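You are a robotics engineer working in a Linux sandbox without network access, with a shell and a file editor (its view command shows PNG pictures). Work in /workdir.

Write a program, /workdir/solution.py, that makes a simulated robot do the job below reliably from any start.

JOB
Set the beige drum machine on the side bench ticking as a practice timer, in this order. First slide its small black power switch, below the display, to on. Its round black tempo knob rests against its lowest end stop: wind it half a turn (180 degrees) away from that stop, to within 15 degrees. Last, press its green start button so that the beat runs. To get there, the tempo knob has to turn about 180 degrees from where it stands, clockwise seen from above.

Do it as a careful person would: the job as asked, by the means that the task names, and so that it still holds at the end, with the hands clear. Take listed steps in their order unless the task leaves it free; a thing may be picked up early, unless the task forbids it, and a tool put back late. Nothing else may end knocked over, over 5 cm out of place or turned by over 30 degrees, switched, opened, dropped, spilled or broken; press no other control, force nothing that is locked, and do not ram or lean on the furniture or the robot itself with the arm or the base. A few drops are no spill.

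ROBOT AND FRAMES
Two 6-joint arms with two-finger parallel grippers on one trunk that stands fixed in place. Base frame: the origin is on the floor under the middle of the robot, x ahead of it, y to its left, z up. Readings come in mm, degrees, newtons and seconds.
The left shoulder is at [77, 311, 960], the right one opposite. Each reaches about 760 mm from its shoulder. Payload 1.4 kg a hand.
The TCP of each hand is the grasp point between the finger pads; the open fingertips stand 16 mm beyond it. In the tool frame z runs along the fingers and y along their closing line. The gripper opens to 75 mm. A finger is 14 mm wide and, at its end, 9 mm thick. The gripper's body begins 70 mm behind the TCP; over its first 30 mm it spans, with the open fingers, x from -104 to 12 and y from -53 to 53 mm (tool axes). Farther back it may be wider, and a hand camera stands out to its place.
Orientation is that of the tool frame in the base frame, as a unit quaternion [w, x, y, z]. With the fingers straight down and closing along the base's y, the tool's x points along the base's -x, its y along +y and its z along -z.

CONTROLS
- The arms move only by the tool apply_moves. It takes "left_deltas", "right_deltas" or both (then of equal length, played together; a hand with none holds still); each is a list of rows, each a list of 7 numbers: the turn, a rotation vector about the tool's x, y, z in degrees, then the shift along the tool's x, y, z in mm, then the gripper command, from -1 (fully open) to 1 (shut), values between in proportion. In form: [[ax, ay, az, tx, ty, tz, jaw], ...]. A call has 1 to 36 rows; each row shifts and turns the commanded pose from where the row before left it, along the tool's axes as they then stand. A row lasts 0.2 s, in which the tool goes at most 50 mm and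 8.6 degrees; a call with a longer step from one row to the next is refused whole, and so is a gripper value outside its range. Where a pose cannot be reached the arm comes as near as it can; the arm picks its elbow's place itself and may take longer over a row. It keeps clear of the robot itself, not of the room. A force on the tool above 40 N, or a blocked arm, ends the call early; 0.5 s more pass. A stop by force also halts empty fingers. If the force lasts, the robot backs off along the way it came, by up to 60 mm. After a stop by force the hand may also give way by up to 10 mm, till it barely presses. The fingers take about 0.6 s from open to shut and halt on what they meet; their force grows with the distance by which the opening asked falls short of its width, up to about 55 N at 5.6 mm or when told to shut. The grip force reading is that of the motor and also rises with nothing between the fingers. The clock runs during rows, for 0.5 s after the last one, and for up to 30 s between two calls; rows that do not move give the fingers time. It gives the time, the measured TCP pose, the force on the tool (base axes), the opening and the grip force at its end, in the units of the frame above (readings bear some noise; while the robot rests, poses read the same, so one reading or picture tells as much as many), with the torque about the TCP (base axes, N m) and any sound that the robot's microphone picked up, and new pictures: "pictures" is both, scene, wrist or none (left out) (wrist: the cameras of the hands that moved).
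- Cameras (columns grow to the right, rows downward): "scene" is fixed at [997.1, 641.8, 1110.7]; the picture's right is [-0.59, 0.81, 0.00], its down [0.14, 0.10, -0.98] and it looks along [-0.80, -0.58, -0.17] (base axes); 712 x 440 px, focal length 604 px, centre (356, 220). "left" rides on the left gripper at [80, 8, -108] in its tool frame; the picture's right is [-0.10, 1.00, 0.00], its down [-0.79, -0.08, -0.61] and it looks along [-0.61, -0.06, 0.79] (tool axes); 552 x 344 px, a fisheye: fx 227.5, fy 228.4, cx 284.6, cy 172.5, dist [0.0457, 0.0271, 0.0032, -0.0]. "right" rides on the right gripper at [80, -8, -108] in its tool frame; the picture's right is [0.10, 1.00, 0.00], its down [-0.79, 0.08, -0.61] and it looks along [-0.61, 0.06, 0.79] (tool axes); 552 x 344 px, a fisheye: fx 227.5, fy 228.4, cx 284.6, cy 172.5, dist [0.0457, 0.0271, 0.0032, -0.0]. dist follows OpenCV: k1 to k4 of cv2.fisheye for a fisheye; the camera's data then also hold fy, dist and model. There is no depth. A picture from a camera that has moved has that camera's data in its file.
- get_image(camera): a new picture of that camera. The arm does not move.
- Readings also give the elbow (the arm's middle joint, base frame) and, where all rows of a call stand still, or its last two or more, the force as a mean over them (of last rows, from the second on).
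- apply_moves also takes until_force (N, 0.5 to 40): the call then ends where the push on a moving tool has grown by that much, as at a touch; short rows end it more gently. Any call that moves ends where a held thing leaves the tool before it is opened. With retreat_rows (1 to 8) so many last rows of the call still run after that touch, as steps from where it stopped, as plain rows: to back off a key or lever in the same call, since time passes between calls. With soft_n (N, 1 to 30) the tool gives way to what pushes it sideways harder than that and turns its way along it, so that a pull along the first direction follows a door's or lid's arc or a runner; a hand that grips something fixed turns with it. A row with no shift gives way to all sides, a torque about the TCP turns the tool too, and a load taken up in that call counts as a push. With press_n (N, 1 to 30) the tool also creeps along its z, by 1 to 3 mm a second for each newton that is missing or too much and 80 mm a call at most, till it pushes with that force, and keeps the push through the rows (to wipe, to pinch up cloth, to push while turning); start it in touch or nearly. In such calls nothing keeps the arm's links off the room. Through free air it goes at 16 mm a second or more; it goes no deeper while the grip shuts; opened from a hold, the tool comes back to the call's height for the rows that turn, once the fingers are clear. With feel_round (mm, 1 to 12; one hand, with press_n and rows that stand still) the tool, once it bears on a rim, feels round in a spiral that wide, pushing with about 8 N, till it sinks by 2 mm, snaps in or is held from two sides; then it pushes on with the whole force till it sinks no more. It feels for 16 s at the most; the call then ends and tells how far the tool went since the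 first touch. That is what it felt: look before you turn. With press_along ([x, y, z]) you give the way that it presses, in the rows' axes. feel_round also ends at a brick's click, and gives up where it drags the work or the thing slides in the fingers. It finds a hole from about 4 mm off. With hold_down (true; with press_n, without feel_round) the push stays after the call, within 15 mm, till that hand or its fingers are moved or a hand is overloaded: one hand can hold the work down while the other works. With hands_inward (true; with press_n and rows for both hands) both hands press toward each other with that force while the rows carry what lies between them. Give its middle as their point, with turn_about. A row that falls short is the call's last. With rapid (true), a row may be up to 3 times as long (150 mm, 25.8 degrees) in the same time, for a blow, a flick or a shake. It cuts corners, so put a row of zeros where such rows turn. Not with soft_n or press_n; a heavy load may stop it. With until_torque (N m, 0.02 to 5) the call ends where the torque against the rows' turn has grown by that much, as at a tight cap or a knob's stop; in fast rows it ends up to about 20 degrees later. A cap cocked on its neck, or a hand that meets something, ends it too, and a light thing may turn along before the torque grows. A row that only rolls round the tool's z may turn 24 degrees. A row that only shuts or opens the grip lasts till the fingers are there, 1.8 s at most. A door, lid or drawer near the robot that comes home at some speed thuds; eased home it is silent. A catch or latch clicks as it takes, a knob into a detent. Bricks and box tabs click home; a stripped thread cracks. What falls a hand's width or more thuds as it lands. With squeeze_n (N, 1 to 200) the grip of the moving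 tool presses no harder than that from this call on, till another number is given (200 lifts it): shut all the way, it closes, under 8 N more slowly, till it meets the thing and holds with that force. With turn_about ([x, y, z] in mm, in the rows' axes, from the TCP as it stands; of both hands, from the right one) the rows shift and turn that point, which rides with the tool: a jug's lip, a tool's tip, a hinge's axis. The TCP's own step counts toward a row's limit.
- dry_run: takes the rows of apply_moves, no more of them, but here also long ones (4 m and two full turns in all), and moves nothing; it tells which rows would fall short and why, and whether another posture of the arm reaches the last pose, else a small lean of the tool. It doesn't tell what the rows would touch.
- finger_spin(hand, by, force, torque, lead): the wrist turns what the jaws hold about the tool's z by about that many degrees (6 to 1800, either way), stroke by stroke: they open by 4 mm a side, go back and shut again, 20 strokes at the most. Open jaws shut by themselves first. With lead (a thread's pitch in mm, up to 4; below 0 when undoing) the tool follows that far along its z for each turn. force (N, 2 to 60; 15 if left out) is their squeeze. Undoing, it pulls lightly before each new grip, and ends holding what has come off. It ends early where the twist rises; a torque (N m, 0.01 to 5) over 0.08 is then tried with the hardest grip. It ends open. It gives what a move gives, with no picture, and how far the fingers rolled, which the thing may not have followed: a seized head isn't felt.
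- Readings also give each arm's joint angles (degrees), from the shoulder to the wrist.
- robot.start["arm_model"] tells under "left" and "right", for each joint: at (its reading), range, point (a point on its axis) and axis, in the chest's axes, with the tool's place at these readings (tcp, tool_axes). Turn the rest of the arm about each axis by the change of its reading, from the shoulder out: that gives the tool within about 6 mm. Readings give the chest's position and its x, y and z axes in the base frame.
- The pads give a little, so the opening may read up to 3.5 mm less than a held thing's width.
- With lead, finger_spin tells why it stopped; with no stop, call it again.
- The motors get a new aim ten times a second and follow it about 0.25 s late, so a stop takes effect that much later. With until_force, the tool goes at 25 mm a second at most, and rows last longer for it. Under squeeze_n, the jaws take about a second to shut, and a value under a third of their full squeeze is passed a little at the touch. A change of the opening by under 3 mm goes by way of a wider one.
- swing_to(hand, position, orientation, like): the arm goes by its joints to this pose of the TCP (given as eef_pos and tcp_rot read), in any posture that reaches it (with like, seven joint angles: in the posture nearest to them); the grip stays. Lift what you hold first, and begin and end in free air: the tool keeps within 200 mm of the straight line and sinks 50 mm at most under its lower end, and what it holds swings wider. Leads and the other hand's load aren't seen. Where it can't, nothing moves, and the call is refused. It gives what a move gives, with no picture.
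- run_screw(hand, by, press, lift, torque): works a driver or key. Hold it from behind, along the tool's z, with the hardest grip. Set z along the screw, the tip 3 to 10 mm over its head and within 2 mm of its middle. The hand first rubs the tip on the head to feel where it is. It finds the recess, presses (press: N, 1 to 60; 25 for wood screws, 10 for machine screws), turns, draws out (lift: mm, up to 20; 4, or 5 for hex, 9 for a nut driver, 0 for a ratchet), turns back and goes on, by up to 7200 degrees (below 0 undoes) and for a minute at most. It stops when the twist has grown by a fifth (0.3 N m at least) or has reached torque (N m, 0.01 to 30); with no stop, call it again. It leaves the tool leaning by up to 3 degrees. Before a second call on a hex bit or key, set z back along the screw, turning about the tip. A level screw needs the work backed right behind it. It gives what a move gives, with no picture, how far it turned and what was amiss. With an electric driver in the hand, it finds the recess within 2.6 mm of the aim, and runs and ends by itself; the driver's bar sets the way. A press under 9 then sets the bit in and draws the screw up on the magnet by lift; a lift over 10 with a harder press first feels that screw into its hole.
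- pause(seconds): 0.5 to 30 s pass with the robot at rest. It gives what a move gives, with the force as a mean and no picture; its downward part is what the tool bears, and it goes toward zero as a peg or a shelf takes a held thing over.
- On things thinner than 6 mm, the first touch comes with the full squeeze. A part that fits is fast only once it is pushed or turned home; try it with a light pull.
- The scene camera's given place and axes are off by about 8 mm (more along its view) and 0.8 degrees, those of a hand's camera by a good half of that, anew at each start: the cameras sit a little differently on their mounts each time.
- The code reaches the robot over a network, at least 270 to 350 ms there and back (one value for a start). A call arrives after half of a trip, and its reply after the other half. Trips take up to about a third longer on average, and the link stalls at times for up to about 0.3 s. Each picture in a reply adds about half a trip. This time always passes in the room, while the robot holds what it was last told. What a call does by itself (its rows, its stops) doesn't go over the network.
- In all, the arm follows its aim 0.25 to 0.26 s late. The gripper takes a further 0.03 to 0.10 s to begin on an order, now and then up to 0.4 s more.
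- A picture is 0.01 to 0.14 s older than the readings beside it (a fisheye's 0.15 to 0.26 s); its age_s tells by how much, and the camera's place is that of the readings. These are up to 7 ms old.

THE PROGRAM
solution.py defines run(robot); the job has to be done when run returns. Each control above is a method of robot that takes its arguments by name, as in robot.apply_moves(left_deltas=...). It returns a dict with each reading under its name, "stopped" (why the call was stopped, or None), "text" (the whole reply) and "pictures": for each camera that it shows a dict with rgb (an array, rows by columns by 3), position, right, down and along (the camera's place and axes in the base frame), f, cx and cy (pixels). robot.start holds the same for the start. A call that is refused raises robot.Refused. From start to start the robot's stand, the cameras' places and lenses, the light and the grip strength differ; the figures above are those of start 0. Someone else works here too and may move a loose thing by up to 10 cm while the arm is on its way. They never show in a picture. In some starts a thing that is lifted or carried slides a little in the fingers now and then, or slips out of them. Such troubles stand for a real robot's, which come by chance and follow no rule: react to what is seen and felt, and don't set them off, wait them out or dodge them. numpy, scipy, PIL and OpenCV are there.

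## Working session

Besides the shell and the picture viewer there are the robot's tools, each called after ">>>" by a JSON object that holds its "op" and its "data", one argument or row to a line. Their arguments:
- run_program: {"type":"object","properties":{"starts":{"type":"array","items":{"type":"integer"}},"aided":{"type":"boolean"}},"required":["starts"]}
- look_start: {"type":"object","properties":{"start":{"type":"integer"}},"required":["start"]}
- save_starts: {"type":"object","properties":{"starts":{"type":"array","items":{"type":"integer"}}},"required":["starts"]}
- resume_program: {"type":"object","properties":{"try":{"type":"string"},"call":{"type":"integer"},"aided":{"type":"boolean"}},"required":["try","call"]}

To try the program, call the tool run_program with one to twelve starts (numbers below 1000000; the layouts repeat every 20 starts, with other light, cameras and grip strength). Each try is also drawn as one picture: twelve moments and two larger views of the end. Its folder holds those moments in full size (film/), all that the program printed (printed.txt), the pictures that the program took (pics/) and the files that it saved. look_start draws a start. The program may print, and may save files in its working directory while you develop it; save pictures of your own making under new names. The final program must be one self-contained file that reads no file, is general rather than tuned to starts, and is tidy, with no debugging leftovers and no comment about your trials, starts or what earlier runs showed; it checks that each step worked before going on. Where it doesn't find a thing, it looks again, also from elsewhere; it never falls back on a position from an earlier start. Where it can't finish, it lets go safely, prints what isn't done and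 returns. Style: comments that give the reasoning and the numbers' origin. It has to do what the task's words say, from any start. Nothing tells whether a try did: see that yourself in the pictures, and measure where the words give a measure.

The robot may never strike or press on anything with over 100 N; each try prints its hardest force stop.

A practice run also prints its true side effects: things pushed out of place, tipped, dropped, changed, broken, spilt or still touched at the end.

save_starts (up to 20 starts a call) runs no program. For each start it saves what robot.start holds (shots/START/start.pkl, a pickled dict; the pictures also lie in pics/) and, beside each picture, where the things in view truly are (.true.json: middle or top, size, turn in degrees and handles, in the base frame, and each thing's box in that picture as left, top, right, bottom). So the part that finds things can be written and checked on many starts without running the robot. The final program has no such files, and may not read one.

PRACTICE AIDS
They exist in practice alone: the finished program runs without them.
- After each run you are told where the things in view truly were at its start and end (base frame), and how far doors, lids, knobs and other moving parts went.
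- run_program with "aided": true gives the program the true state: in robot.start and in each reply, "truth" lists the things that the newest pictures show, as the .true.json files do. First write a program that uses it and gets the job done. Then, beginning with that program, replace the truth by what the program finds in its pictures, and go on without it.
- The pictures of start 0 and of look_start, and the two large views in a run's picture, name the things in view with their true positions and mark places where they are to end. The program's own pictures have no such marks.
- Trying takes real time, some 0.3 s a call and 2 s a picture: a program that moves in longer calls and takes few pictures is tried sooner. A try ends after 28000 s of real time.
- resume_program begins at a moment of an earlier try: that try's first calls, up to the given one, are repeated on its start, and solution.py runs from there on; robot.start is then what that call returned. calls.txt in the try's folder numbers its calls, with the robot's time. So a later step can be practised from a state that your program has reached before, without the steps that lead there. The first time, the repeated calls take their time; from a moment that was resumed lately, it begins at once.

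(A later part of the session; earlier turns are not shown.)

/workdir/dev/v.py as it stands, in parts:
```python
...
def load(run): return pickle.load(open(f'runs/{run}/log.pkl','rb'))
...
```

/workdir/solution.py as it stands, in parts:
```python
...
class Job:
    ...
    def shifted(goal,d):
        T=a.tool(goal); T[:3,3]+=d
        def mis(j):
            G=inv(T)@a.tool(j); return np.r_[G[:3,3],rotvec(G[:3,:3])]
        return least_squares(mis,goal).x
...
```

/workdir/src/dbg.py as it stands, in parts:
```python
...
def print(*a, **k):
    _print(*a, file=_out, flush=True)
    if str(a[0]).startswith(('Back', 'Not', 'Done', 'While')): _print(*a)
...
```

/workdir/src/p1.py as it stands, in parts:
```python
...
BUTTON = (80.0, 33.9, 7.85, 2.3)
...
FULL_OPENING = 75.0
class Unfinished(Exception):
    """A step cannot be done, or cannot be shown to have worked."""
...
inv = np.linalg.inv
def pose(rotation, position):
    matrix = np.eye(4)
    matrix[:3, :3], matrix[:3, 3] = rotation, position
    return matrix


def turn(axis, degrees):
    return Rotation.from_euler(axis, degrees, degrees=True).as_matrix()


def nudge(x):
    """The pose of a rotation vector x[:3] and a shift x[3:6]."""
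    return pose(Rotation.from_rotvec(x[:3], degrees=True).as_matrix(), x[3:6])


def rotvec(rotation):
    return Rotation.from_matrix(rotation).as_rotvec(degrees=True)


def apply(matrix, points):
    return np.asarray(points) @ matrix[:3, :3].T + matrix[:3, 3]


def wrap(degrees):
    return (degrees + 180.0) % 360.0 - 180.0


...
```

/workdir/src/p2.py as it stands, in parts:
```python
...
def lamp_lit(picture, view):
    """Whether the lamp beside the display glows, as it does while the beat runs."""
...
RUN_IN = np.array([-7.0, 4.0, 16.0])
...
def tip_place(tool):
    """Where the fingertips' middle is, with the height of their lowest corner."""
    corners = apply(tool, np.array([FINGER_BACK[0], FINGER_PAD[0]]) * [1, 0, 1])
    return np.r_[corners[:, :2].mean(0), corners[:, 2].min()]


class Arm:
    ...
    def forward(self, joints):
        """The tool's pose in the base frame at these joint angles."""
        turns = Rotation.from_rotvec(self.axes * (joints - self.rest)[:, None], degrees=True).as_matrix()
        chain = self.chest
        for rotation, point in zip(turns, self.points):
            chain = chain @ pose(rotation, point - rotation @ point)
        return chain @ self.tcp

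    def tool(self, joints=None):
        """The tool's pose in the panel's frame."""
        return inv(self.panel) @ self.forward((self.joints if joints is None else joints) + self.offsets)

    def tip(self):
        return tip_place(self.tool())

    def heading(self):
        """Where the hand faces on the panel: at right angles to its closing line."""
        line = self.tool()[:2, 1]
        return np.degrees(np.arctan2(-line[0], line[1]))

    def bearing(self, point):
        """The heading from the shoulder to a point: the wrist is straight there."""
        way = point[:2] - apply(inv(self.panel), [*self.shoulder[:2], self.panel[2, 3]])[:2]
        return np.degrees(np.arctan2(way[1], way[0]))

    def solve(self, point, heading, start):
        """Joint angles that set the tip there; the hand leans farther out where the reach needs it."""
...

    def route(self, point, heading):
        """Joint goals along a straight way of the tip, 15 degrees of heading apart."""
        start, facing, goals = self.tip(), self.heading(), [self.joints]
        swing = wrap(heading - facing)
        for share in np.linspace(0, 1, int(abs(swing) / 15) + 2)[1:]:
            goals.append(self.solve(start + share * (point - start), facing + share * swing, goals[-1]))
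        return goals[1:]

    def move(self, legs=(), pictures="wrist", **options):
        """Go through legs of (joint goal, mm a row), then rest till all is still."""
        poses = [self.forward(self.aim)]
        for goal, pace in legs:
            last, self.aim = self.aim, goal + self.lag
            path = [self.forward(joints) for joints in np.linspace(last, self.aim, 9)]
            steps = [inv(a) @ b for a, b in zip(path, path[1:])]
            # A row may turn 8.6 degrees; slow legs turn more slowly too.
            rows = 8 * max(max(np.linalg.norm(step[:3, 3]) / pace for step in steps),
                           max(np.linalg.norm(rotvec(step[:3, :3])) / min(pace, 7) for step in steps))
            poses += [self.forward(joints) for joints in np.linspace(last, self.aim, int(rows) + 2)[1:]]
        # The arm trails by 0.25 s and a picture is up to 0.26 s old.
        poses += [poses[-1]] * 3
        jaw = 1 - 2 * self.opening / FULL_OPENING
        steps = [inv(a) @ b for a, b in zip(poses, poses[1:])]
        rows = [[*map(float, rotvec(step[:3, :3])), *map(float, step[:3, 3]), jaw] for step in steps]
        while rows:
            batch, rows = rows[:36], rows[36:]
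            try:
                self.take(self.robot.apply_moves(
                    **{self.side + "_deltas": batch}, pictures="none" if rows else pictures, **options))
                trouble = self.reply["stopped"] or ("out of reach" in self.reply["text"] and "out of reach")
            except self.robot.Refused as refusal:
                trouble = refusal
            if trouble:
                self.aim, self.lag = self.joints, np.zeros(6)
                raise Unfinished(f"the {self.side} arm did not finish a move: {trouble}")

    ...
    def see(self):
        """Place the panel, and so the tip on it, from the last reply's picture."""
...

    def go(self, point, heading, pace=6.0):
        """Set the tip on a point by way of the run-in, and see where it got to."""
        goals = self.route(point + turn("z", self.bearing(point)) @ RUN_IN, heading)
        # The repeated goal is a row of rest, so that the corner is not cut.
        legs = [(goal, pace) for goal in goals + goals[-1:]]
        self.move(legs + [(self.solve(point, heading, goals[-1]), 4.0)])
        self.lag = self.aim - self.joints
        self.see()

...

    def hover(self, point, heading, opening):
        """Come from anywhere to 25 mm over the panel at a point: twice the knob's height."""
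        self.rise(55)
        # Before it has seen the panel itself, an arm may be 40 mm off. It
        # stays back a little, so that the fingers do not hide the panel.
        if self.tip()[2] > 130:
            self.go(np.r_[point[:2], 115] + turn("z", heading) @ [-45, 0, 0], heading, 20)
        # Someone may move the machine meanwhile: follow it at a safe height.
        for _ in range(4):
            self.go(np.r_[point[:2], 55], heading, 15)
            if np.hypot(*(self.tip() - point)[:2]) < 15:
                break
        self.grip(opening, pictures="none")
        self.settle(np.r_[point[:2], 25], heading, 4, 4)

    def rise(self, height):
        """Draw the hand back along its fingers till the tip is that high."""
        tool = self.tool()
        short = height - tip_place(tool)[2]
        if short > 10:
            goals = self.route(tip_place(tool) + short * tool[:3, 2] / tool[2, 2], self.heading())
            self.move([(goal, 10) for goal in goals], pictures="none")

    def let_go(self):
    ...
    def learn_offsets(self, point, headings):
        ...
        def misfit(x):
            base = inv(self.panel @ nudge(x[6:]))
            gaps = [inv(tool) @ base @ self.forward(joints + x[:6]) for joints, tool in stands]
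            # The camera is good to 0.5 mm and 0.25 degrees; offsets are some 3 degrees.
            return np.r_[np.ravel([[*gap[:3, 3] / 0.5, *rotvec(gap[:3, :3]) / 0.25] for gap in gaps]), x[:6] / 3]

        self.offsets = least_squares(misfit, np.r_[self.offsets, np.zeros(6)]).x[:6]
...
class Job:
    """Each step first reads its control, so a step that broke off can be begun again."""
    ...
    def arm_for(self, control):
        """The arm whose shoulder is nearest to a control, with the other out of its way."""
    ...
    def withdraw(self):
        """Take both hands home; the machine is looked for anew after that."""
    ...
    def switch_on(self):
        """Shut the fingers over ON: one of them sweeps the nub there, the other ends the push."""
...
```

>>> {"op": "run_program", "data": {
  "starts": [3],
  "aided": true
}}

```text
start 3: the program ran to its end; ended at 590 s after 186 calls; force stops 0; side effects: none; picture: runs/012_start3/film.png
truly, at the start (base frame, mm): tempo knob middle [546.0, -42.0, 792.0], turned to 0.0 degrees (shut 0.0, open 270.0); start button middle [544.0, -80.0, 786.0], slid to -0.0 (shut 0.0, open 2.0); clap pad middle [474.0, -69.0, 787.0], slid to -0.0 (shut 0.0, open 2.0); hat pad middle [474.0, -23.0, 787.0], slid to -0.0 (shut 0.0, open 2.0); snare pad middle [474.0, 23.0, 787.0], slid to -0.0 (shut 0.0, open 2.0); kick pad middle [474.0, 69.0, 787.0], slid to -0.0 (shut 0.0, open 2.0); drum machine middle [510.0, 0.0, 770.0], turned -90.0 degrees
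truly, at the end (base frame, mm): tempo knob middle [546.0, -42.0, 792.0], turned to 0.0 degrees (shut 0.0, open 270.0); start button middle [544.0, -80.0, 786.0], slid to -0.0 (shut 0.0, open 2.0); clap pad middle [474.0, -69.0, 787.0], slid to -0.0 (shut 0.0, open 2.0); kick pad middle [474.0, 69.0, 787.0], slid to -0.0 (shut 0.0, open 2.0); hat pad middle [474.0, -23.0, 787.0], slid to -0.0 (shut 0.0, open 2.0); snare pad middle [474.0, 23.0, 787.0], slid to -0.0 (shut 0.0, open 2.0); drum machine middle [510.0, 0.0, 770.0], turned -90.0 degrees
truly, parts that move: tempo knob turns from 0 (shut) to 270 (open) degrees: 0 at the start, 0 to 0 on the way, 0 at the end; start button slides from 0 (shut) to 2 (open) mm: -0 at the start, -0 to -0 on the way, -0 at the end; clap pad slides from 0 (shut) to 2 (open) mm: -0 at the start, -0 to -0 on the way, -0 at the end; hat pad slides from 0 (shut) to 2 (open) mm: -0 at the start, -0 to -0 on the way, -0 at the end; snare pad slides from 0 (shut) to 2 (open) mm: -0 at the start, -0 to -0 on the way, -0 at the end; kick pad slides from 0 (shut) to 2 (open) mm: -0 at the start, -0 to -0 on the way, -0 at the end
510 0 B hook [ 0.4 -2.9  1.8  1.1  0.2  0.4]
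510 0 A hook [-7.0  4.0 16.0] rms [ 2.1  0.8  2.1] max [ 3.4  1.5  3.2]
510 0 B hook [-7.0  4.0 16.0] rms [ 1.5  0.8  1.5] max [ 2.3  1.3  3.6]
510 0 C hook [-1.2  4.8 15.6] rms [ 1.2  0.8  1.7] max [ 1.7  1.7  3.1]
510 0 D hook [-13.5   4.6  13.4] rms [ 2.0  0.6  2.1] max [ 2.8  1.1  3.8]
510 0 E hook [-4.1  5.9 21.3] rms [ 0.8  1.3  1.8] max [ 1.3  2.3  3.3]
510 30 B hook [ 0.4 -2.9  1.9  0.9  0.1  0.4]
510 30 A hook [-7.0  4.0 16.0] rms [ 1.9  0.8  2.2] max [ 3.0  1.3  3.5]
510 30 B hook [-7.0  4.0 16.0] rms [ 1.3  0.7  0.7] max [ 1.9  1.1  1.2]
510 30 C hook [-1.7  4.7 15.3] rms [ 0.9  0.5  1.5] max [ 1.7  1.1  2.4]
510 30 D hook [-13.9   4.8  13.3] rms [ 1.6  0.5  2.4] max [ 2.3  1.0  4.3]
510 30 E hook [-4.5  5.9 21.1] rms [ 2.1  1.1  2.3] max [ 3.3  2.3  3.9]
460 30 B hook [ 0.5 -2.9  1.8  1.0  0.1  0.5]
460 30 A hook [-7.0  4.0 16.0] rms [ 1.9  0.8  1.4] max [ 2.8  2.0  2.4]
460 30 B hook [-7.0  4.0 16.0] rms [ 1.2  0.9  1.1] max [ 1.7  1.7  2.6]
460 30 C hook [-1.4  4.0 14.5] rms [ 0.4  0.6  2.0] max [ 0.8  1.3  4.0]
460 30 D hook [-14.3   3.7  14.3] rms [ 1.5  0.9  1.8] max [ 2.7  2.1  2.9]
460 30 E hook [-4.8  4.9 21.1] rms [ 0.9  0.7  1.5] max [ 1.8  1.3  2.3]
410 -30 B hook [ 0.5 -2.6  0.8  1.8  0.1  0.5]
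410 -30 A hook [-7.0  4.0 16.0] rms [ 1.3  0.8  1.8] max [ 3.0  1.8  2.8]
410 -30 B hook [-7.0  4.0 16.0] rms [ 0.8  0.9  0.9] max [ 1.4  1.7  1.8]
410 -30 C hook [-3.1  3.4 12.0] rms [ 0.9  0.9  1.3] max [ 1.7  1.9  2.0]
410 -30 D hook [-15.8   3.4  12.0] rms [ 1.1  0.9  1.4] max [ 1.5  1.2  2.4]
410 -30 E hook [-3.7  4.2 18.9] rms [ 2.0  0.6  1.7] max [ 3.2  0.9  3.0]
```

```bash
cd /workdir; python - <<'E'
import pickle,numpy as np
D=pickle.load(open('runs/012_start3/d.pkl','rb'))
for name in 'AB':
    a=[];b=[]
    for p,q in zip(D[1:],D[2:]):
        if p[:3]==q[:3] and p[2]==name: a.append(p[4]); b.append(q[4])
    a=np.array(a);b=np.array(b); print(name,[(np.corrcoef(a[:,k],b[:,k])[0,1]).round(2) for k in range(3)])
s=open('src/p2.py').read()
s=s.replace('''    def route(self, point, heading):
        """Joint goals along a straight way of the tip, 15 degrees of heading apart."""
''','''    def shifted(self, joints, shift):
        """Joint angles that carry the tool from these by a shift, without turning it."""
        wanted = inv(pose(np.eye(3), shift) @ self.tool(joints))
        return least_squares(lambda angles: pose_gap(wanted @ self.tool(angles)), joints).x

    def route(self, point, heading):
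        """Joint goals along a straight way of the tip, 15 degrees of heading apart."""
''')
a=s.index('    def go(self'); b=s.index('    def hover(')
s=s[:a]+'''    def go(self, point, heading, pace=6.0, trust=1.0):
        """Set the tip on a point by way of the run-in, and see where it got to."""
        run_in = turn("z", self.bearing(point)) @ RUN_IN
        goals = self.route(point + run_in, heading)
        goal = self.solve(point, heading, goals[-1])
        # The repeated corner is a row of rest, so that it is not cut.
        goals[-1:] = [self.shifted(goal, run_in)] * 2
        self.move([(corner, pace) for corner in goals] + [(goal, 4.0)])
        self.lag = self.lag + trust * (self.aim - self.joints - self.lag)
        self.see()

    def settle(self, point, heading, aside, height):
        """Correct by sight till the tip is that near to a point, sideways and in height."""
        for _ in range(10):
            miss = self.tip() - point
            if np.hypot(*miss[:2]) > 15:
                raise Unfinished("the drum machine is no longer under the hand")
            if np.hypot(*miss[:2]) <= aside and abs(miss[2]) <= height and abs(wrap(self.heading() - heading)) < 4:
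                return
            # Part of each miss is chance; learning all of it would swing to and fro.
            self.go(point, heading, trust=0.6)
        raise Unfinished(f"the {self.side} hand does not settle on its place")

'''+s[b:]
s=s.replace('''            goals = self.route(tip_place(tool) + short * tool[:3, 2] / tool[2, 2], self.heading())
            self.move([(goal, 10) for goal in goals], pictures="none")
''','''            self.move([(self.shifted(self.joints, short * tool[:3, 2] / tool[2, 2]), 10)], pictures="none")
''')
s=s.replace('''            gaps = [inv(tool) @ base @ self.forward(joints + x[:6]) for joints, tool in stands]
            # The camera is good to 0.5 mm and 0.25 degrees; offsets are some 3 degrees.
            return np.r_[np.ravel([[*gap[:3, 3] / 0.5, *rotvec(gap[:3, :3]) / 0.25] for gap in gaps]), x[:6] / 3]
''','''            gaps = np.array([pose_gap(inv(tool) @ base @ self.forward(joints + x[:6])) for joints, tool in stands])
            # The camera is good to 0.25 degrees and 0.5 mm; offsets are some 3 degrees.
            return np.r_[gaps[:, :3].ravel() / 0.25, gaps[:, 3:].ravel() / 0.5, x[:6] / 3]
''')
s=s.replace('''            steps = [inv(a) @ b for a, b in zip(path, path[1:])]
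            # A row may turn 8.6 degrees; slow legs turn more slowly too.
            rows = 8 * max(max(np.linalg.norm(step[:3, 3]) / pace for step in steps),
                           max(np.linalg.norm(rotvec(step[:3, :3])) / min(pace, 7) for step in steps))
''','''            turns, shifts = np.linalg.norm(steps_between(path).reshape(-1, 2, 3), axis=2).max(0)
            # A row may turn 8.6 degrees; slow legs turn more slowly too.
            rows = 8 * max(shifts / pace, turns / min(pace, 7))
''')
s=s.replace('''        steps = [inv(a) @ b for a, b in zip(poses, poses[1:])]
        rows = [[*map(float, rotvec(step[:3, :3])), *map(float, step[:3, 3]), jaw] for step in steps]
''','''        rows = [step + [jaw] for step in steps_between(poses).tolist()]
''')
s=s.replace("jaw = 1 - 2 * self.opening / FULL_OPENING","jaw = float(1 - 2 * self.opening / FULL_OPENING)")
open('src/p2.py','w').write(s)
s=open('src/p1.py').read()
s=s.replace('''def apply(matrix, points):''','''def pose_gap(matrix):
    """A pose as a rotation vector and a shift: the reverse of nudge."""
    return np.r_[rotvec(matrix[:3, :3]), matrix[:3, 3]]


def steps_between(poses):
    """Each pose's turn and shift to the next, in its own axes."""
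    return np.array([pose_gap(inv(a) @ b) for a, b in zip(poses, poses[1:])])


def apply(matrix, points):''')
open('src/p1.py','w').write(s)
E
cat > dev/e2.py <<'E'

def run(robot):
    job=Job(robot); job.switch_on()
    arm=job.arm_for(BUTTON); heading=arm.bearing(np.array(BUTTON))
    point=np.array([*BUTTON[:2], BUTTON[3]]) + turn("z", heading) @ [2.5, 0, 0]
    arm.hover(point,heading,0)
    for rep in range(3):
      for name,pace,depth in (('slow',1.2,14),('mid',5,14),('fast',13,16),('jump',40,20)):
        arm.go(point+[0,0,7],heading); arm.settle(point+[0,0,7],heading,2.5,3)
        l0=lamp_lit(*arm.sight); z0=arm.tip()[2]
        down=arm.shifted(arm.joints,point-[0,0,depth]-arm.tip()); up=arm.shifted(arm.joints,[0,0,28])
        arm.move([(down,pace)]); h=arm.reply.get('heard'); F=arm.reply[arm.side+'_wrist_force']; arm.see(); l1=lamp_lit(*arm.sight); tip=arm.tip()
        arm.move([(up,10 if rep%2==0 else 30)]); h2=arm.reply.get('heard'); arm.see(); l2=lamp_lit(*arm.sight)
        print('Done',name,'z0 %.1f'%z0,'down','ok' if l1!=l0 else 'BAD',h,'up','ok' if l2==l1 else 'BAD',h2,tip,F)
    job.withdraw()
E
cat src/p1.py src/p2.py dev/e2.py src/dbg.py > solution.py; cd /tmp && python -c "import sys; sys.path.insert(0,'/workdir'); import solution"
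```

```text
A [np.float64(-0.46), np.float64(-0.07), np.float64(-0.48)]
B [np.float64(-0.58), np.float64(-0.18), np.float64(-0.25)]
```

>>> {"op": "run_program", "data": {
  "starts": [3,4],
  "aided": true
}}

```text
start 3: the program ran to its end; ended at 208 s after 53 calls; force stops 1, the hardest at 40 N; side effects: start key is still touched; picture: runs/013_start3/film.png
truly, at the start (base frame, mm): tempo knob middle [546.0, -42.0, 792.0], turned to 0.0 degrees (shut 0.0, open 270.0); start button middle [544.0, -80.0, 786.0], slid to -0.0 (shut 0.0, open 2.0); clap pad middle [474.0, -69.0, 787.0], slid to -0.0 (shut 0.0, open 2.0); hat pad middle [474.0, -23.0, 787.0], slid to -0.0 (shut 0.0, open 2.0); snare pad middle [474.0, 23.0, 787.0], slid to -0.0 (shut 0.0, open 2.0); kick pad middle [474.0, 69.0, 787.0], slid to -0.0 (shut 0.0, open 2.0); drum machine middle [510.0, 0.0, 770.0], turned -90.0 degrees
truly, at the end (base frame, mm): drum machine power switch middle [514.0, 66.0, 788.0], slid to 11.0 (shut 0.0, open 11.0); tempo knob middle [546.0, -43.0, 792.0], turned to 0.0 degrees (shut 0.0, open 270.0); start button middle [544.0, -81.0, 786.0], slid to 0.1 (shut 0.0, open 2.0); clap pad middle [474.0, -70.0, 787.0], slid to -0.0 (shut 0.0, open 2.0); drum machine middle [510.0, -1.0, 770.0], turned -90.0 degrees; hat pad middle [474.0, -24.0, 787.0], slid to -0.0 (shut 0.0, open 2.0); snare pad middle [474.0, 22.0, 787.0], slid to -0.0 (shut 0.0, open 2.0); kick pad middle [474.0, 68.0, 787.0], slid to -0.0 (shut 0.0, open 2.0); recorder power switch middle [709.0, -234.0, 786.0], slid to 0.0 (shut 0.0, open 11.0); record button middle [731.0, -210.0, 784.0], slid to -0.0 (shut 0.0, open 2.0); recorder phantom power button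 middle [735.0, -235.0, 784.0], slid to -0.0 (shut 0.0, open 2.0); orange usb stick middle [662.0, 140.0, 757.0], turned -90.0 degrees; field recorder middle [760.0, -230.0, 768.0], turned -79.0 degrees; play button middle [740.0, -259.0, 784.0], slid to -0.0 (shut 0.0, open 2.0); headphone plug middle [710.0, -367.0, 759.0], turned 90.0 degrees; yellow jack plug middle [697.0, 220.0, 759.0], turned -129.0 degrees
truly, parts that move: tempo knob turns from 0 (shut) to 270 (open) degrees: 0 at the start, 0 to 0 on the way, 0 at the end; start button slides from 0 (shut) to 2 (open) mm: -0 at the start, -0 to 1.5 on the way, 0.1 at the end; clap pad slides from 0 (shut) to 2 (open) mm: -0 at the start, -0 to -0 on the way, -0 at the end; hat pad slides from 0 (shut) to 2 (open) mm: -0 at the start, -0 to -0 on the way, -0 at the end; snare pad slides from 0 (shut) to 2 (open) mm: -0 at the start, -0 to -0 on the way, -0 at the end; kick pad slides from 0 (shut) to 2 (open) mm: -0 at the start, -0 to -0 on the way, -0 at the end; drum machine power switch slides from 0 (shut) to 11 (open) mm: 0 at the start, 0 to 11 on the way, 11 at the end; record button slides from 0 (shut) to 2 (open) mm: -0 at the start, -0 to -0 on the way, -0 at the end
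Done slow z0 8.0 down BAD click up ok None [ 78.7  37.6   1.5] [0.0, -0.7, 4.5]
Done mid z0 11.9 down ok click up ok None [ 77.5  40.7   1.5] [5.3, 3.4, 5.1]
Done fast z0 7.7 down ok click up ok None [ 78.   39.    1.5] [-3.1, -0.7, 5.1]
Done jump z0 8.9 down BAD click, click up ok None [ 78.7  38.6   1.5] [-12.9, -5.4, 5.2]
Done slow z0 9.2 down ok click, click, click up ok None [ 76.6  42.5   1.5] [0.0, 0.0, 3.4]
Done mid z0 9.0 down BAD click, click up BAD click [ 79.6  34.8   1.4] [-4.1, -1.6, 5.3]
Traceback (most recent call last):
  File "solution.py", line 849, in run
    try: _run(_Proxy(robot))
         ~~~~^^^^^^^^^^^^^^^
  File "solution.py", line 798, in run
    arm.move([(down,pace)]); h=arm.reply.get('heard'); F=arm.reply[arm.side+'_wrist_force']; arm.see(); l1=lamp_lit(*arm.sight); tip=arm.tip()
    ~~~~~~~~^^^^^^^^^^^^^^^
  File "solution.py", line 528, in move
    raise Unfinished(f"the {self.side} arm did not finish a move: {trouble}")
<run_path>.Unfinished: the right arm did not finish a move: stopped in row 3 (right hand): the force on the tool passed its limit at 40 N (the readings are from after the stop); the commanded pose is now the measured one

start 4: the program ran to its end; ended at 181 s after 51 calls; force stops 1, the hardest at 40 N; side effects: start key is still touched; picture: runs/013_start4/film.png
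truly, at the start (base frame, mm): drum machine power switch middle [414.0, 78.0, 788.0], slid to 0.0 (shut 0.0, open 11.0); tempo knob middle [446.0, -42.0, 792.0], turned to 0.0 degrees (shut 0.0, open 270.0); start button middle [444.0, -80.0, 786.0], slid to -0.0 (shut 0.0, open 2.0); kick pad middle [374.0, 69.0, 787.0], slid to -0.0 (shut 0.0, open 2.0); clap pad middle [374.0, -69.0, 787.0], slid to -0.0 (shut 0.0, open 2.0); snare pad middle [374.0, 23.0, 787.0], slid to -0.0 (shut 0.0, open 2.0); hat pad middle [374.0, -23.0, 787.0], slid to -0.0 (shut 0.0, open 2.0); drum machine middle [410.0, 0.0, 770.0], turned -90.0 degrees; orange usb stick middle [562.0, 140.0, 757.0], turned -90.0 degrees; recorder power switch middle [609.0, -234.0, 786.0], slid to 0.0 (shut 0.0, open 11.0); yellow jack plug middle [597.0, 220.0, 759.0], turned -129.0 degrees; record button middle [631.0, -210.0, 784.0], slid to -0.0 (shut 0.0, open 2.0); yellow jack plug middle [597.0, 280.0, 759.0], turned 126.0 degrees; recorder phantom power button middle [635.0, -235.0, 784.0], slid to -0.0 (shut 0.0, open 2.0); play button middle [640.0, -259.0, 784.0], slid to -0.0 (shut 0.0, open 2.0)
truly, at the end (base frame, mm): drum machine power switch middle [411.0, 68.0, 788.0], slid to 11.0 (shut 0.0, open 11.0); tempo knob middle [442.0, -41.0, 792.0], turned to 0.0 degrees (shut 0.0, open 270.0); start button middle [440.0, -79.0, 785.0], slid to 1.1 (shut 0.0, open 2.0); clap pad middle [370.0, -68.0, 787.0], slid to -0.0 (shut 0.0, open 2.0); drum machine middle [407.0, 1.0, 770.0], turned -91.0 degrees; hat pad middle [371.0, -22.0, 787.0], slid to -0.0 (shut 0.0, open 2.0); snare pad middle [371.0, 24.0, 787.0], slid to -0.0 (shut 0.0, open 2.0); kick pad middle [371.0, 70.0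, 787.0], slid to -0.0 (shut 0.0, open 2.0); recorder power switch middle [609.0, -234.0, 786.0], slid to 0.0 (shut 0.0, open 11.0); record button middle [631.0, -210.0, 784.0], slid to -0.0 (shut 0.0, open 2.0); recorder phantom power button middle [635.0, -235.0, 784.0], slid to -0.0 (shut 0.0, open 2.0); orange usb stick middle [562.0, 140.0, 757.0], turned -90.0 degrees; field recorder middle [660.0, -230.0, 768.0], turned -79.0 degrees; play button middle [640.0, -259.0, 784.0], slid to -0.0 (shut 0.0, open 2.0); headphone plug middle [610.0, -367.0, 759.0], turned 90.0 degrees; yellow jack plug middle [597.0, 220.0, 759.0], turned -129.0 degrees
truly, parts that move: drum machine power switch slides from 0 (shut) to 11 (open) mm: 0 at the start, 0 to 11 on the way, 11 at the end; tempo knob turns from 0 (shut) to 270 (open) degrees: 0 at the start, 0 to 0 on the way, 0 at the end; start button slides from 0 (shut) to 2 (open) mm: -0 at the start, -0 to 1.5 on the way, 1.1 at the end; kick pad slides from 0 (shut) to 2 (open) mm: -0 at the start, -0 to -0 on the way, -0 at the end; clap pad slides from 0 (shut) to 2 (open) mm: -0 at the start, -0 to -0 on the way, -0 at the end; snare pad slides from 0 (shut) to 2 (open) mm: -0 at the start, -0 to -0 on the way, -0 at the end; hat pad slides from 0 (shut) to 2 (open) mm: -0 at the start, -0 to -0 on the way, -0 at the end; recorder power switch slides from 0 (shut) to 11 (open) mm: 0 at the start, 0 to 0 on the way, 0 at the end
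Done slow z0 8.6 down ok click up ok None [ 76.2  40.7   1.7] [0.1, 0.0, 6.2]
Done mid z0 11.3 down ok click up ok None [ 75.5  42.5   1.7] [0.3, 1.0, 6.6]
Done fast z0 11.0 down ok click up ok None [ 76.2  41.7   1.7] [5.3, 2.3, 7.9]
Done jump z0 10.3 down ok click up ok None [ 76.8  40.6   1.5] [2.8, 1.3, 9.9]
Done slow z0 8.4 down BAD click up ok None [ 76.9  38.5   1.5] [-1.0, -0.4, 5.8]
Done mid z0 10.1 down ok click up ok None [ 76.3  39.1   1.7] [-2.0, -0.7, 5.3]
Done fast z0 11.2 down ok click up ok None [ 76.   40.3   1.7] [3.1, 2.2, 7.7]
Done jump z0 9.8 down BAD click, click, click, click up ok None [ 74.2  44.2   1.8] [-1.0, -0.2, 6.7]
Done slow z0 9.4 down ok click up ok None [ 77.   40.8   1.6] [0.2, 0.5, 6.3]
Done mid z0 9.0 down ok click up ok None [ 77.3  41.3   1.7] [1.0, 1.2, 6.8]
Traceback (most recent call last):
  File "solution.py", line 849, in run
    try: _run(_Proxy(robot))
         ~~~~^^^^^^^^^^^^^^^
  File "solution.py", line 798, in run
    arm.move([(down,pace)]); h=arm.reply.get('heard'); F=arm.reply[arm.side+'_wrist_force']; arm.see(); l1=lamp_lit(*arm.sight); tip=arm.tip()
    ~~~~~~~~^^^^^^^^^^^^^^^
  File "solution.py", line 528, in move
    raise Unfinished(f"the {self.side} arm did not finish a move: {trouble}")
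<run_path>.Unfinished: the right arm did not finish a move: stopped in row 3 (right hand): the force on the tool passed its limit at 40 N (the readings are from after the stop); the commanded pose is now the measured one
```

```bash
cd /workdir; cat > dev/e2.py <<'E'

def run(robot):
    job=Job(robot); job.switch_on()
    arm=job.arm_for(BUTTON); heading=arm.bearing(np.array(BUTTON))
    point=np.array([*BUTTON[:2], BUTTON[3]]) + turn("z", heading) @ [2.5, 0, 0]
    arm.hover(point,heading,0)
    R={}
    for rep in range(6):
      for name in ('touch3','touch10','jt','sh'):
        def Z(j): return tip_place(arm.tool(j))
        j=arm.joints
        g=np.array([Z(j)[2]-Z(j+.1*e)[2] for e in np.eye(6)])*10*[0,1,1,0,0,0]
        if name=='sh': g[2]=0
        d=g/(g@g); way=(Z(j+d)-Z(j))
        start=point+[0,0,6] if name[0]=='t' else point-6*way
        arm.go(start,heading); arm.settle(start,heading,2,2)
        l0=lamp_lit(*arm.sight); t0=arm.tip(); j=arm.joints
        if name[0]=='t':
            touch=arm.shifted(j,point-t0); legs=[(touch,2)]*2+[(touch+12*d,4.5 if name=='touch3' else 1.4)]; back=[(touch,6)]
        else: legs=[(j+18*d,3)]; back=[(j,6)]
        up=arm.shifted(j,[0,0,24])
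        try:
            arm.move(legs); h=arm.reply.get('heard'); F=arm.reply[arm.side+'_wrist_force']; arm.see(); l1=lamp_lit(*arm.sight); tip=arm.tip()
            bt=[t['now'] for t in arm.reply['truth'] if t['name']=='start button']
            arm.move(back+[(up,10)]); h2=arm.reply.get('heard'); arm.see(); l2=lamp_lit(*arm.sight)
        except Unfinished as w:
            print('Done',name,w); arm.rise(30); continue
        R.setdefault(name,[]).append('%s%d/%s%d'%('ok' if l1!=l0 else 'BAD',(h or '').count('click'),'ok' if l2==l1 else 'BAD',(h2 or '').count('click')))
        print('RES',name,R[name][-1],t0,tip,bt,F)
    for k in R: print('Done',k,*R[k])
    job.withdraw()
E
cat src/p1.py src/p2.py dev/e2.py src/dbg.py > solution.py; cd /tmp && python -c "import sys; sys.path.insert(0,'/workdir'); import solution"
```

```text
(no output)
```

>>> {"op": "run_program", "data": {
  "starts": [3,4],
  "aided": true
}}

```text
start 3: the program ran to its end; ended at 307 s after 83 calls; force stops 3, the hardest at 40 N; side effects: none; picture: runs/014_start3/film.png
truly, at the start (base frame, mm): tempo knob middle [546.0, -42.0, 792.0], turned to 0.0 degrees (shut 0.0, open 270.0); start button middle [544.0, -80.0, 786.0], slid to -0.0 (shut 0.0, open 2.0); clap pad middle [474.0, -69.0, 787.0], slid to -0.0 (shut 0.0, open 2.0); hat pad middle [474.0, -23.0, 787.0], slid to -0.0 (shut 0.0, open 2.0); snare pad middle [474.0, 23.0, 787.0], slid to -0.0 (shut 0.0, open 2.0); kick pad middle [474.0, 69.0, 787.0], slid to -0.0 (shut 0.0, open 2.0); drum machine middle [510.0, 0.0, 770.0], turned -90.0 degrees
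truly, at the end (base frame, mm): drum machine power switch middle [512.0, 72.0, 788.0], slid to 11.0 (shut 0.0, open 11.0); tempo knob middle [544.0, -37.0, 792.0], turned to 0.0 degrees (shut 0.0, open 270.0); start button middle [542.0, -75.0, 786.0], slid to -0.0 (shut 0.0, open 2.0); clap pad middle [472.0, -64.0, 787.0], slid to -0.0 (shut 0.0, open 2.0); hat pad middle [472.0, -18.0, 787.0], slid to -0.0 (shut 0.0, open 2.0); drum machine middle [508.0, 5.0, 770.0], turned -90.0 degrees; snare pad middle [472.0, 28.0, 787.0], slid to -0.0 (shut 0.0, open 2.0); kick pad middle [472.0, 74.0, 787.0], slid to -0.0 (shut 0.0, open 2.0); recorder power switch middle [709.0, -234.0, 786.0], slid to 0.0 (shut 0.0, open 11.0); record button middle [731.0, -210.0, 784.0], slid to -0.0 (shut 0.0, open 2.0); orange usb stick middle [662.0, 140.0, 757.0], turned -90.0 degrees; recorder phantom power button middle [735.0, -235.0, 784.0], slid to -0.0 (shut 0.0, open 2.0); field recorder middle [760.0, -230.0, 768.0], turned -79.0 degrees; play button middle [740.0, -259.0, 784.0], slid to -0.0 (shut 0.0, open 2.0); yellow jack plug middle [697.0, 220.0, 759.0], turned -129.0 degrees; headphone plug middle [710.0, -367.0, 759.0], turned 90.0 degrees
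truly, parts that move: tempo knob turns from 0 (shut) to 270 (open) degrees: 0 at the start, 0 to 0 on the way, 0 at the end; start button slides from 0 (shut) to 2 (open) mm: -0 at the start, -0 to 1.5 on the way, -0 at the end; clap pad slides from 0 (shut) to 2 (open) mm: -0 at the start, -0 to -0 on the way, -0 at the end; hat pad slides from 0 (shut) to 2 (open) mm: -0 at the start, -0 to -0 on the way, -0 at the end; snare pad slides from 0 (shut) to 2 (open) mm: -0 at the start, -0 to -0 on the way, -0 at the end; kick pad slides from 0 (shut) to 2 (open) mm: -0 at the start, -0 to -0 on the way, -0 at the end; drum machine power switch slides from 0 (shut) to 11 (open) mm: 0 at the start, 0 to 11 on the way, 11 at the end; record button slides from 0 (shut) to 2 (open) mm: -0 at the start, -0 to -0 on the way, -0 at the end
Done touch10 the right arm did not finish a move: stopped in row 10 (right hand): the force on the tool passed its limit at 40 N (the readings are from after the stop); the commanded pose is now the measured one
Done jt the right arm did not finish a move: stopped in row 3 (right hand): the force on the tool passed its limit at 40 N (the readings are from after the stop); the commanded pose is now the measured one
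Traceback (most recent call last):
  File "solution.py", line 865, in run
    try: _run(_Proxy(robot))
         ~~~~^^^^^^^^^^^^^^^
  File "solution.py", line 802, in run
    arm.go(start,heading); arm.settle(start,heading,2,2)
                           ~~~~~~~~~~^^^^^^^^^^^^^^^^^^^
  File "solution.py", line 571, in settle
    self.go(point, heading, trust=0.6)
    ~~~~~~~^^^^^^^^^^^^^^^^^^^^^^^^^^^
  File "solution.py", line 558, in go
    self.move([(corner, pace) for corner in goals] + [(goal, 4.0)])
    ~~~~~~~~~^^^^^^^^^^^^^^^^^^^^^^^^^^^^^^^^^^^^^^^^^^^^^^^^^^^^^^
  File "solution.py", line 528, in move
    raise Unfinished(f"the {self.side} arm did not finish a move: {trouble}")
<run_path>.Unfinished: the right arm did not finish a move: stopped in row 3 (right hand): the force on the tool passed its limit at 40 N (the readings are from after the stop); the commanded pose is now the measured one

start 4: the program ran to its end; ended at 353 s after 96 calls; force stops 0; side effects: none; picture: runs/014_start4/film.png
truly, at the start (base frame, mm): drum machine power switch middle [414.0, 78.0, 788.0], slid to 0.0 (shut 0.0, open 11.0); tempo knob middle [446.0, -42.0, 792.0], turned to 0.0 degrees (shut 0.0, open 270.0); start button middle [444.0, -80.0, 786.0], slid to -0.0 (shut 0.0, open 2.0); kick pad middle [374.0, 69.0, 787.0], slid to -0.0 (shut 0.0, open 2.0); clap pad middle [374.0, -69.0, 787.0], slid to -0.0 (shut 0.0, open 2.0); snare pad middle [374.0, 23.0, 787.0], slid to -0.0 (shut 0.0, open 2.0); hat pad middle [374.0, -23.0, 787.0], slid to -0.0 (shut 0.0, open 2.0); drum machine middle [410.0, 0.0, 770.0], turned -90.0 degrees; orange usb stick middle [562.0, 140.0, 757.0], turned -90.0 degrees; recorder power switch middle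 [609.0, -234.0, 786.0], slid to 0.0 (shut 0.0, open 11.0); yellow jack plug middle [597.0, 220.0, 759.0], turned -129.0 degrees; record button middle [631.0, -210.0, 784.0], slid to -0.0 (shut 0.0, open 2.0); yellow jack plug middle [597.0, 280.0, 759.0], turned 126.0 degrees; recorder phantom power button middle [635.0, -235.0, 784.0], slid to -0.0 (shut 0.0, open 2.0); play button middle [640.0, -259.0, 784.0], slid to -0.0 (shut 0.0, open 2.0)
truly, at the end (base frame, mm): drum machine power switch middle [414.0, 66.0, 788.0], slid to 11.0 (shut 0.0, open 11.0); tempo knob middle [446.0, -43.0, 792.0], turned to 0.0 degrees (shut 0.0, open 270.0); start button middle [444.0, -81.0, 786.0], slid to -0.0 (shut 0.0, open 2.0); clap pad middle [374.0, -70.0, 787.0], slid to -0.0 (shut 0.0, open 2.0); kick pad middle [374.0, 68.0, 787.0], slid to -0.0 (shut 0.0, open 2.0); hat pad middle [374.0, -24.0, 787.0], slid to -0.0 (shut 0.0, open 2.0); snare pad middle [374.0, 22.0, 787.0], slid to -0.0 (shut 0.0, open 2.0); recorder power switch middle [609.0, -234.0, 786.0], slid to 0.0 (shut 0.0, open 11.0); yellow jack plug middle [597.0, 280.0, 759.0], turned 126.0 degrees; blue jack plug middle [597.0, 370.0, 759.0], turned -129.0 degrees; yellow jack plug middle [597.0, 220.0, 759.0], turned -129.0 degrees; orange usb stick middle [562.0, 140.0, 757.0], turned -90.0 degrees; headphone plug middle [610.0, -367.0, 759.0], turned 90.0 degrees; drum machine middle [410.0, -1.0, 770.0], turned -90.0 degrees; recorder phantom power button middle [635.0, -235.0, 784.0], slid to -0.0 (shut 0.0, open 2.0); play button middle [640.0, -259.0, 784.0], slid to -0.0 (shut 0.0, open 2.0)
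truly, parts that move: drum machine power switch slides from 0 (shut) to 11 (open) mm: 0 at the start, 0 to 11 on the way, 11 at the end; tempo knob turns from 0 (shut) to 270 (open) degrees: 0 at the start, 0 to 0 on the way, 0 at the end; start button slides from 0 (shut) to 2 (open) mm: -0 at the start, -0 to 1.5 on the way, -0 at the end; kick pad slides from 0 (shut) to 2 (open) mm: -0 at the start, -0 to -0 on the way, -0 at the end; clap pad slides from 0 (shut) to 2 (open) mm: -0 at the start, -0 to -0 on the way, -0 at the end; snare pad slides from 0 (shut) to 2 (open) mm: -0 at the start, -0 to -0 on the way, -0 at the end; hat pad slides from 0 (shut) to 2 (open) mm: -0 at the start, -0 to -0 on the way, -0 at the end; recorder power switch slides from 0 (shut) to 11 (open) mm: 0 at the start, 0 to 0 on the way, 0 at the end
Done touch3 ok1/ok0 ok1/ok0 ok1/ok0 ok1/ok0 ok1/ok0 ok1/ok0
Done touch10 ok1/ok0 ok1/ok0 ok1/ok0 ok1/ok0 ok1/ok0 ok1/ok0
Done jt ok1/ok0 ok1/ok0 ok1/ok0 ok1/ok0 ok1/ok0 ok1/ok0
Done sh ok1/ok0 ok1/ok0 ok1/ok0 ok1/ok0 ok1/ok0 ok1/ok0
```

```bash
cd /workdir; for s in 3 4; do grep RES runs/014_start$s/trace.txt | sort -s -k2,2; done
```

```text
RES jt ok1/ok0 [ 78.1  37.3   6.9] [ 78.3  37.2   1.5] [1.5] [-5.4, -2.3, 3.1]
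RES jt ok4/ok0 [ 76.2  38.4   8.1] [ 76.9  37.    1.5] [1.5] [3.7, 0.8, 4.6]
RES sh BAD3/ok0 [ 78.1  37.3   6.4] [ 78.4  36.2   1.4] [1.5] [-2.5, -0.5, 4.6]
RES sh ok1/ok0 [ 78.5  35.8   7.6] [ 78.5  36.8   1.4] [1.5] [-3.4, -0.3, 3.9]
RES touch10 BAD1/ok0 [ 79.3  35.1   9.2] [ 78.3  37.8   1.5] [1.5] [4.8, 2.4, 5.2]
RES touch10 ok1/ok0 [ 79.   37.2   6.3] [ 79.3  37.1   1.5] [1.5] [-0.2, -0.5, 2.4]
RES touch3 BAD1/ok0 [ 79.6  34.6   7.2] [ 78.5  37.4   1.6] [1.5] [-4.1, -2.1, 3.2]
RES touch3 ok2/BAD2 [ 80.1  34.7   7.4] [ 79.8  35.6   1.3] [1.5] [-0.6, -0.3, 4.9]
RES touch3 ok1/ok0 [ 79.6  34.9   9.9] [ 79.7  34.9   1.4] [1.5] [0.9, 1.6, 4.3]
RES jt ok1/ok0 [ 78.4  38.7   8.8] [ 78.6  38.8   1.6] [1.5] [-3.9, -2.5, 5.3]
RES jt ok1/ok0 [ 77.1  39.8   8.7] [ 76.9  39.2   1.7] [1.5] [-1.3, -0.5, 2.6]
RES jt ok1/ok0 [ 77.7  38.2   7.5] [ 78.4  38.8   1.6] [1.5] [-1.6, 0.0, 4.4]
RES jt ok1/ok0 [ 76.7  38.7   8.8] [ 76.5  39.4   1.7] [1.5] [-1.1, -1.0, 3.6]
RES jt ok1/ok0 [ 77.   39.4   8.4] [ 77.3  39.2   1.7] [1.5] [-4.1, -2.4, 4.4]
RES jt ok1/ok0 [ 77.7  38.4   8.5] [ 78.1  38.4   1.6] [1.5] [1.4, 1.7, 4.8]
RES sh ok1/ok0 [ 76.9  38.8  10.1] [ 77.9  38.7   1.6] [1.5] [-3.3, -2.5, 3.5]
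RES sh ok1/ok0 [ 78.1  39.1  10.1] [ 78.7  38.2   1.6] [1.5] [-4.9, -3.1, 3.9]
RES sh ok1/ok0 [ 78.5  38.5   9.3] [ 78.3  39.    1.6] [1.5] [-2.3, -1.0, 4.3]
RES sh ok1/ok0 [ 77.2  38.3   9.2] [ 77.   39.    1.7] [1.5] [-4.3, -2.6, 3.5]
RES sh ok1/ok0 [ 78.5  37.4   8.5] [ 78.8  38.3   1.6] [1.5] [-3.6, -2.8, 3.8]
RES sh ok1/ok0 [ 77.8  39.1  10.1] [ 78.1  38.9   1.7] [1.5] [-4.1, -2.0, 3.8]
RES touch10 ok1/ok0 [ 79.4  36.8  10. ] [ 77.8  39.8   1.6] [1.5] [-1.1, -0.7, 4.6]
RES touch10 ok1/ok0 [ 79.1  36.    9.4] [ 77.1  39.5   1.6] [1.5] [-2.7, -0.8, 3.8]
RES touch10 ok1/ok0 [ 77.8  36.5   8.3] [ 77.3  38.2   1.6] [1.5] [-0.7, -0.4, 5.2]
RES touch10 ok1/ok0 [ 79.4  35.7   8.4] [ 78.   38.2   1.6] [1.5] [-2.9, -1.3, 4.5]
RES touch10 ok1/ok0 [ 78.1  37.    9.9] [ 77.2  38.9   1.6] [1.5] [-4.2, -1.2, 4.1]
RES touch10 ok1/ok0 [ 78.4  36.7   8.3] [ 77.1  39.1   1.6] [1.5] [-1.9, 0.3, 4.7]
RES touch3 ok1/ok0 [ 78.9  36.    8.2] [ 77.9  38.5   1.6] [1.5] [-3.5, -1.6, 4.6]
RES touch3 ok1/ok0 [ 78.9  35.9   7.4] [ 77.7  38.1   1.6] [1.5] [-0.8, 0.1, 4.7]
RES touch3 ok1/ok0 [ 77.7  36.1   9.2] [ 76.5  38.6   1.7] [1.5] [-0.8, -0.2, 4.0]
RES touch3 ok1/ok0 [ 79.5  36.6   9.3] [ 78.1  39.5   1.7] [1.5] [-3.3, -2.2, 3.9]
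RES touch3 ok1/ok0 [ 78.6  35.7   8.7] [ 77.5  38.1   1.7] [1.5] [-3.4, -1.0, 4.1]
RES touch3 ok1/ok0 [ 79.3  37.    9.7] [ 77.9  39.8   1.6] [1.5] [-3.4, -1.8, 3.6]
```

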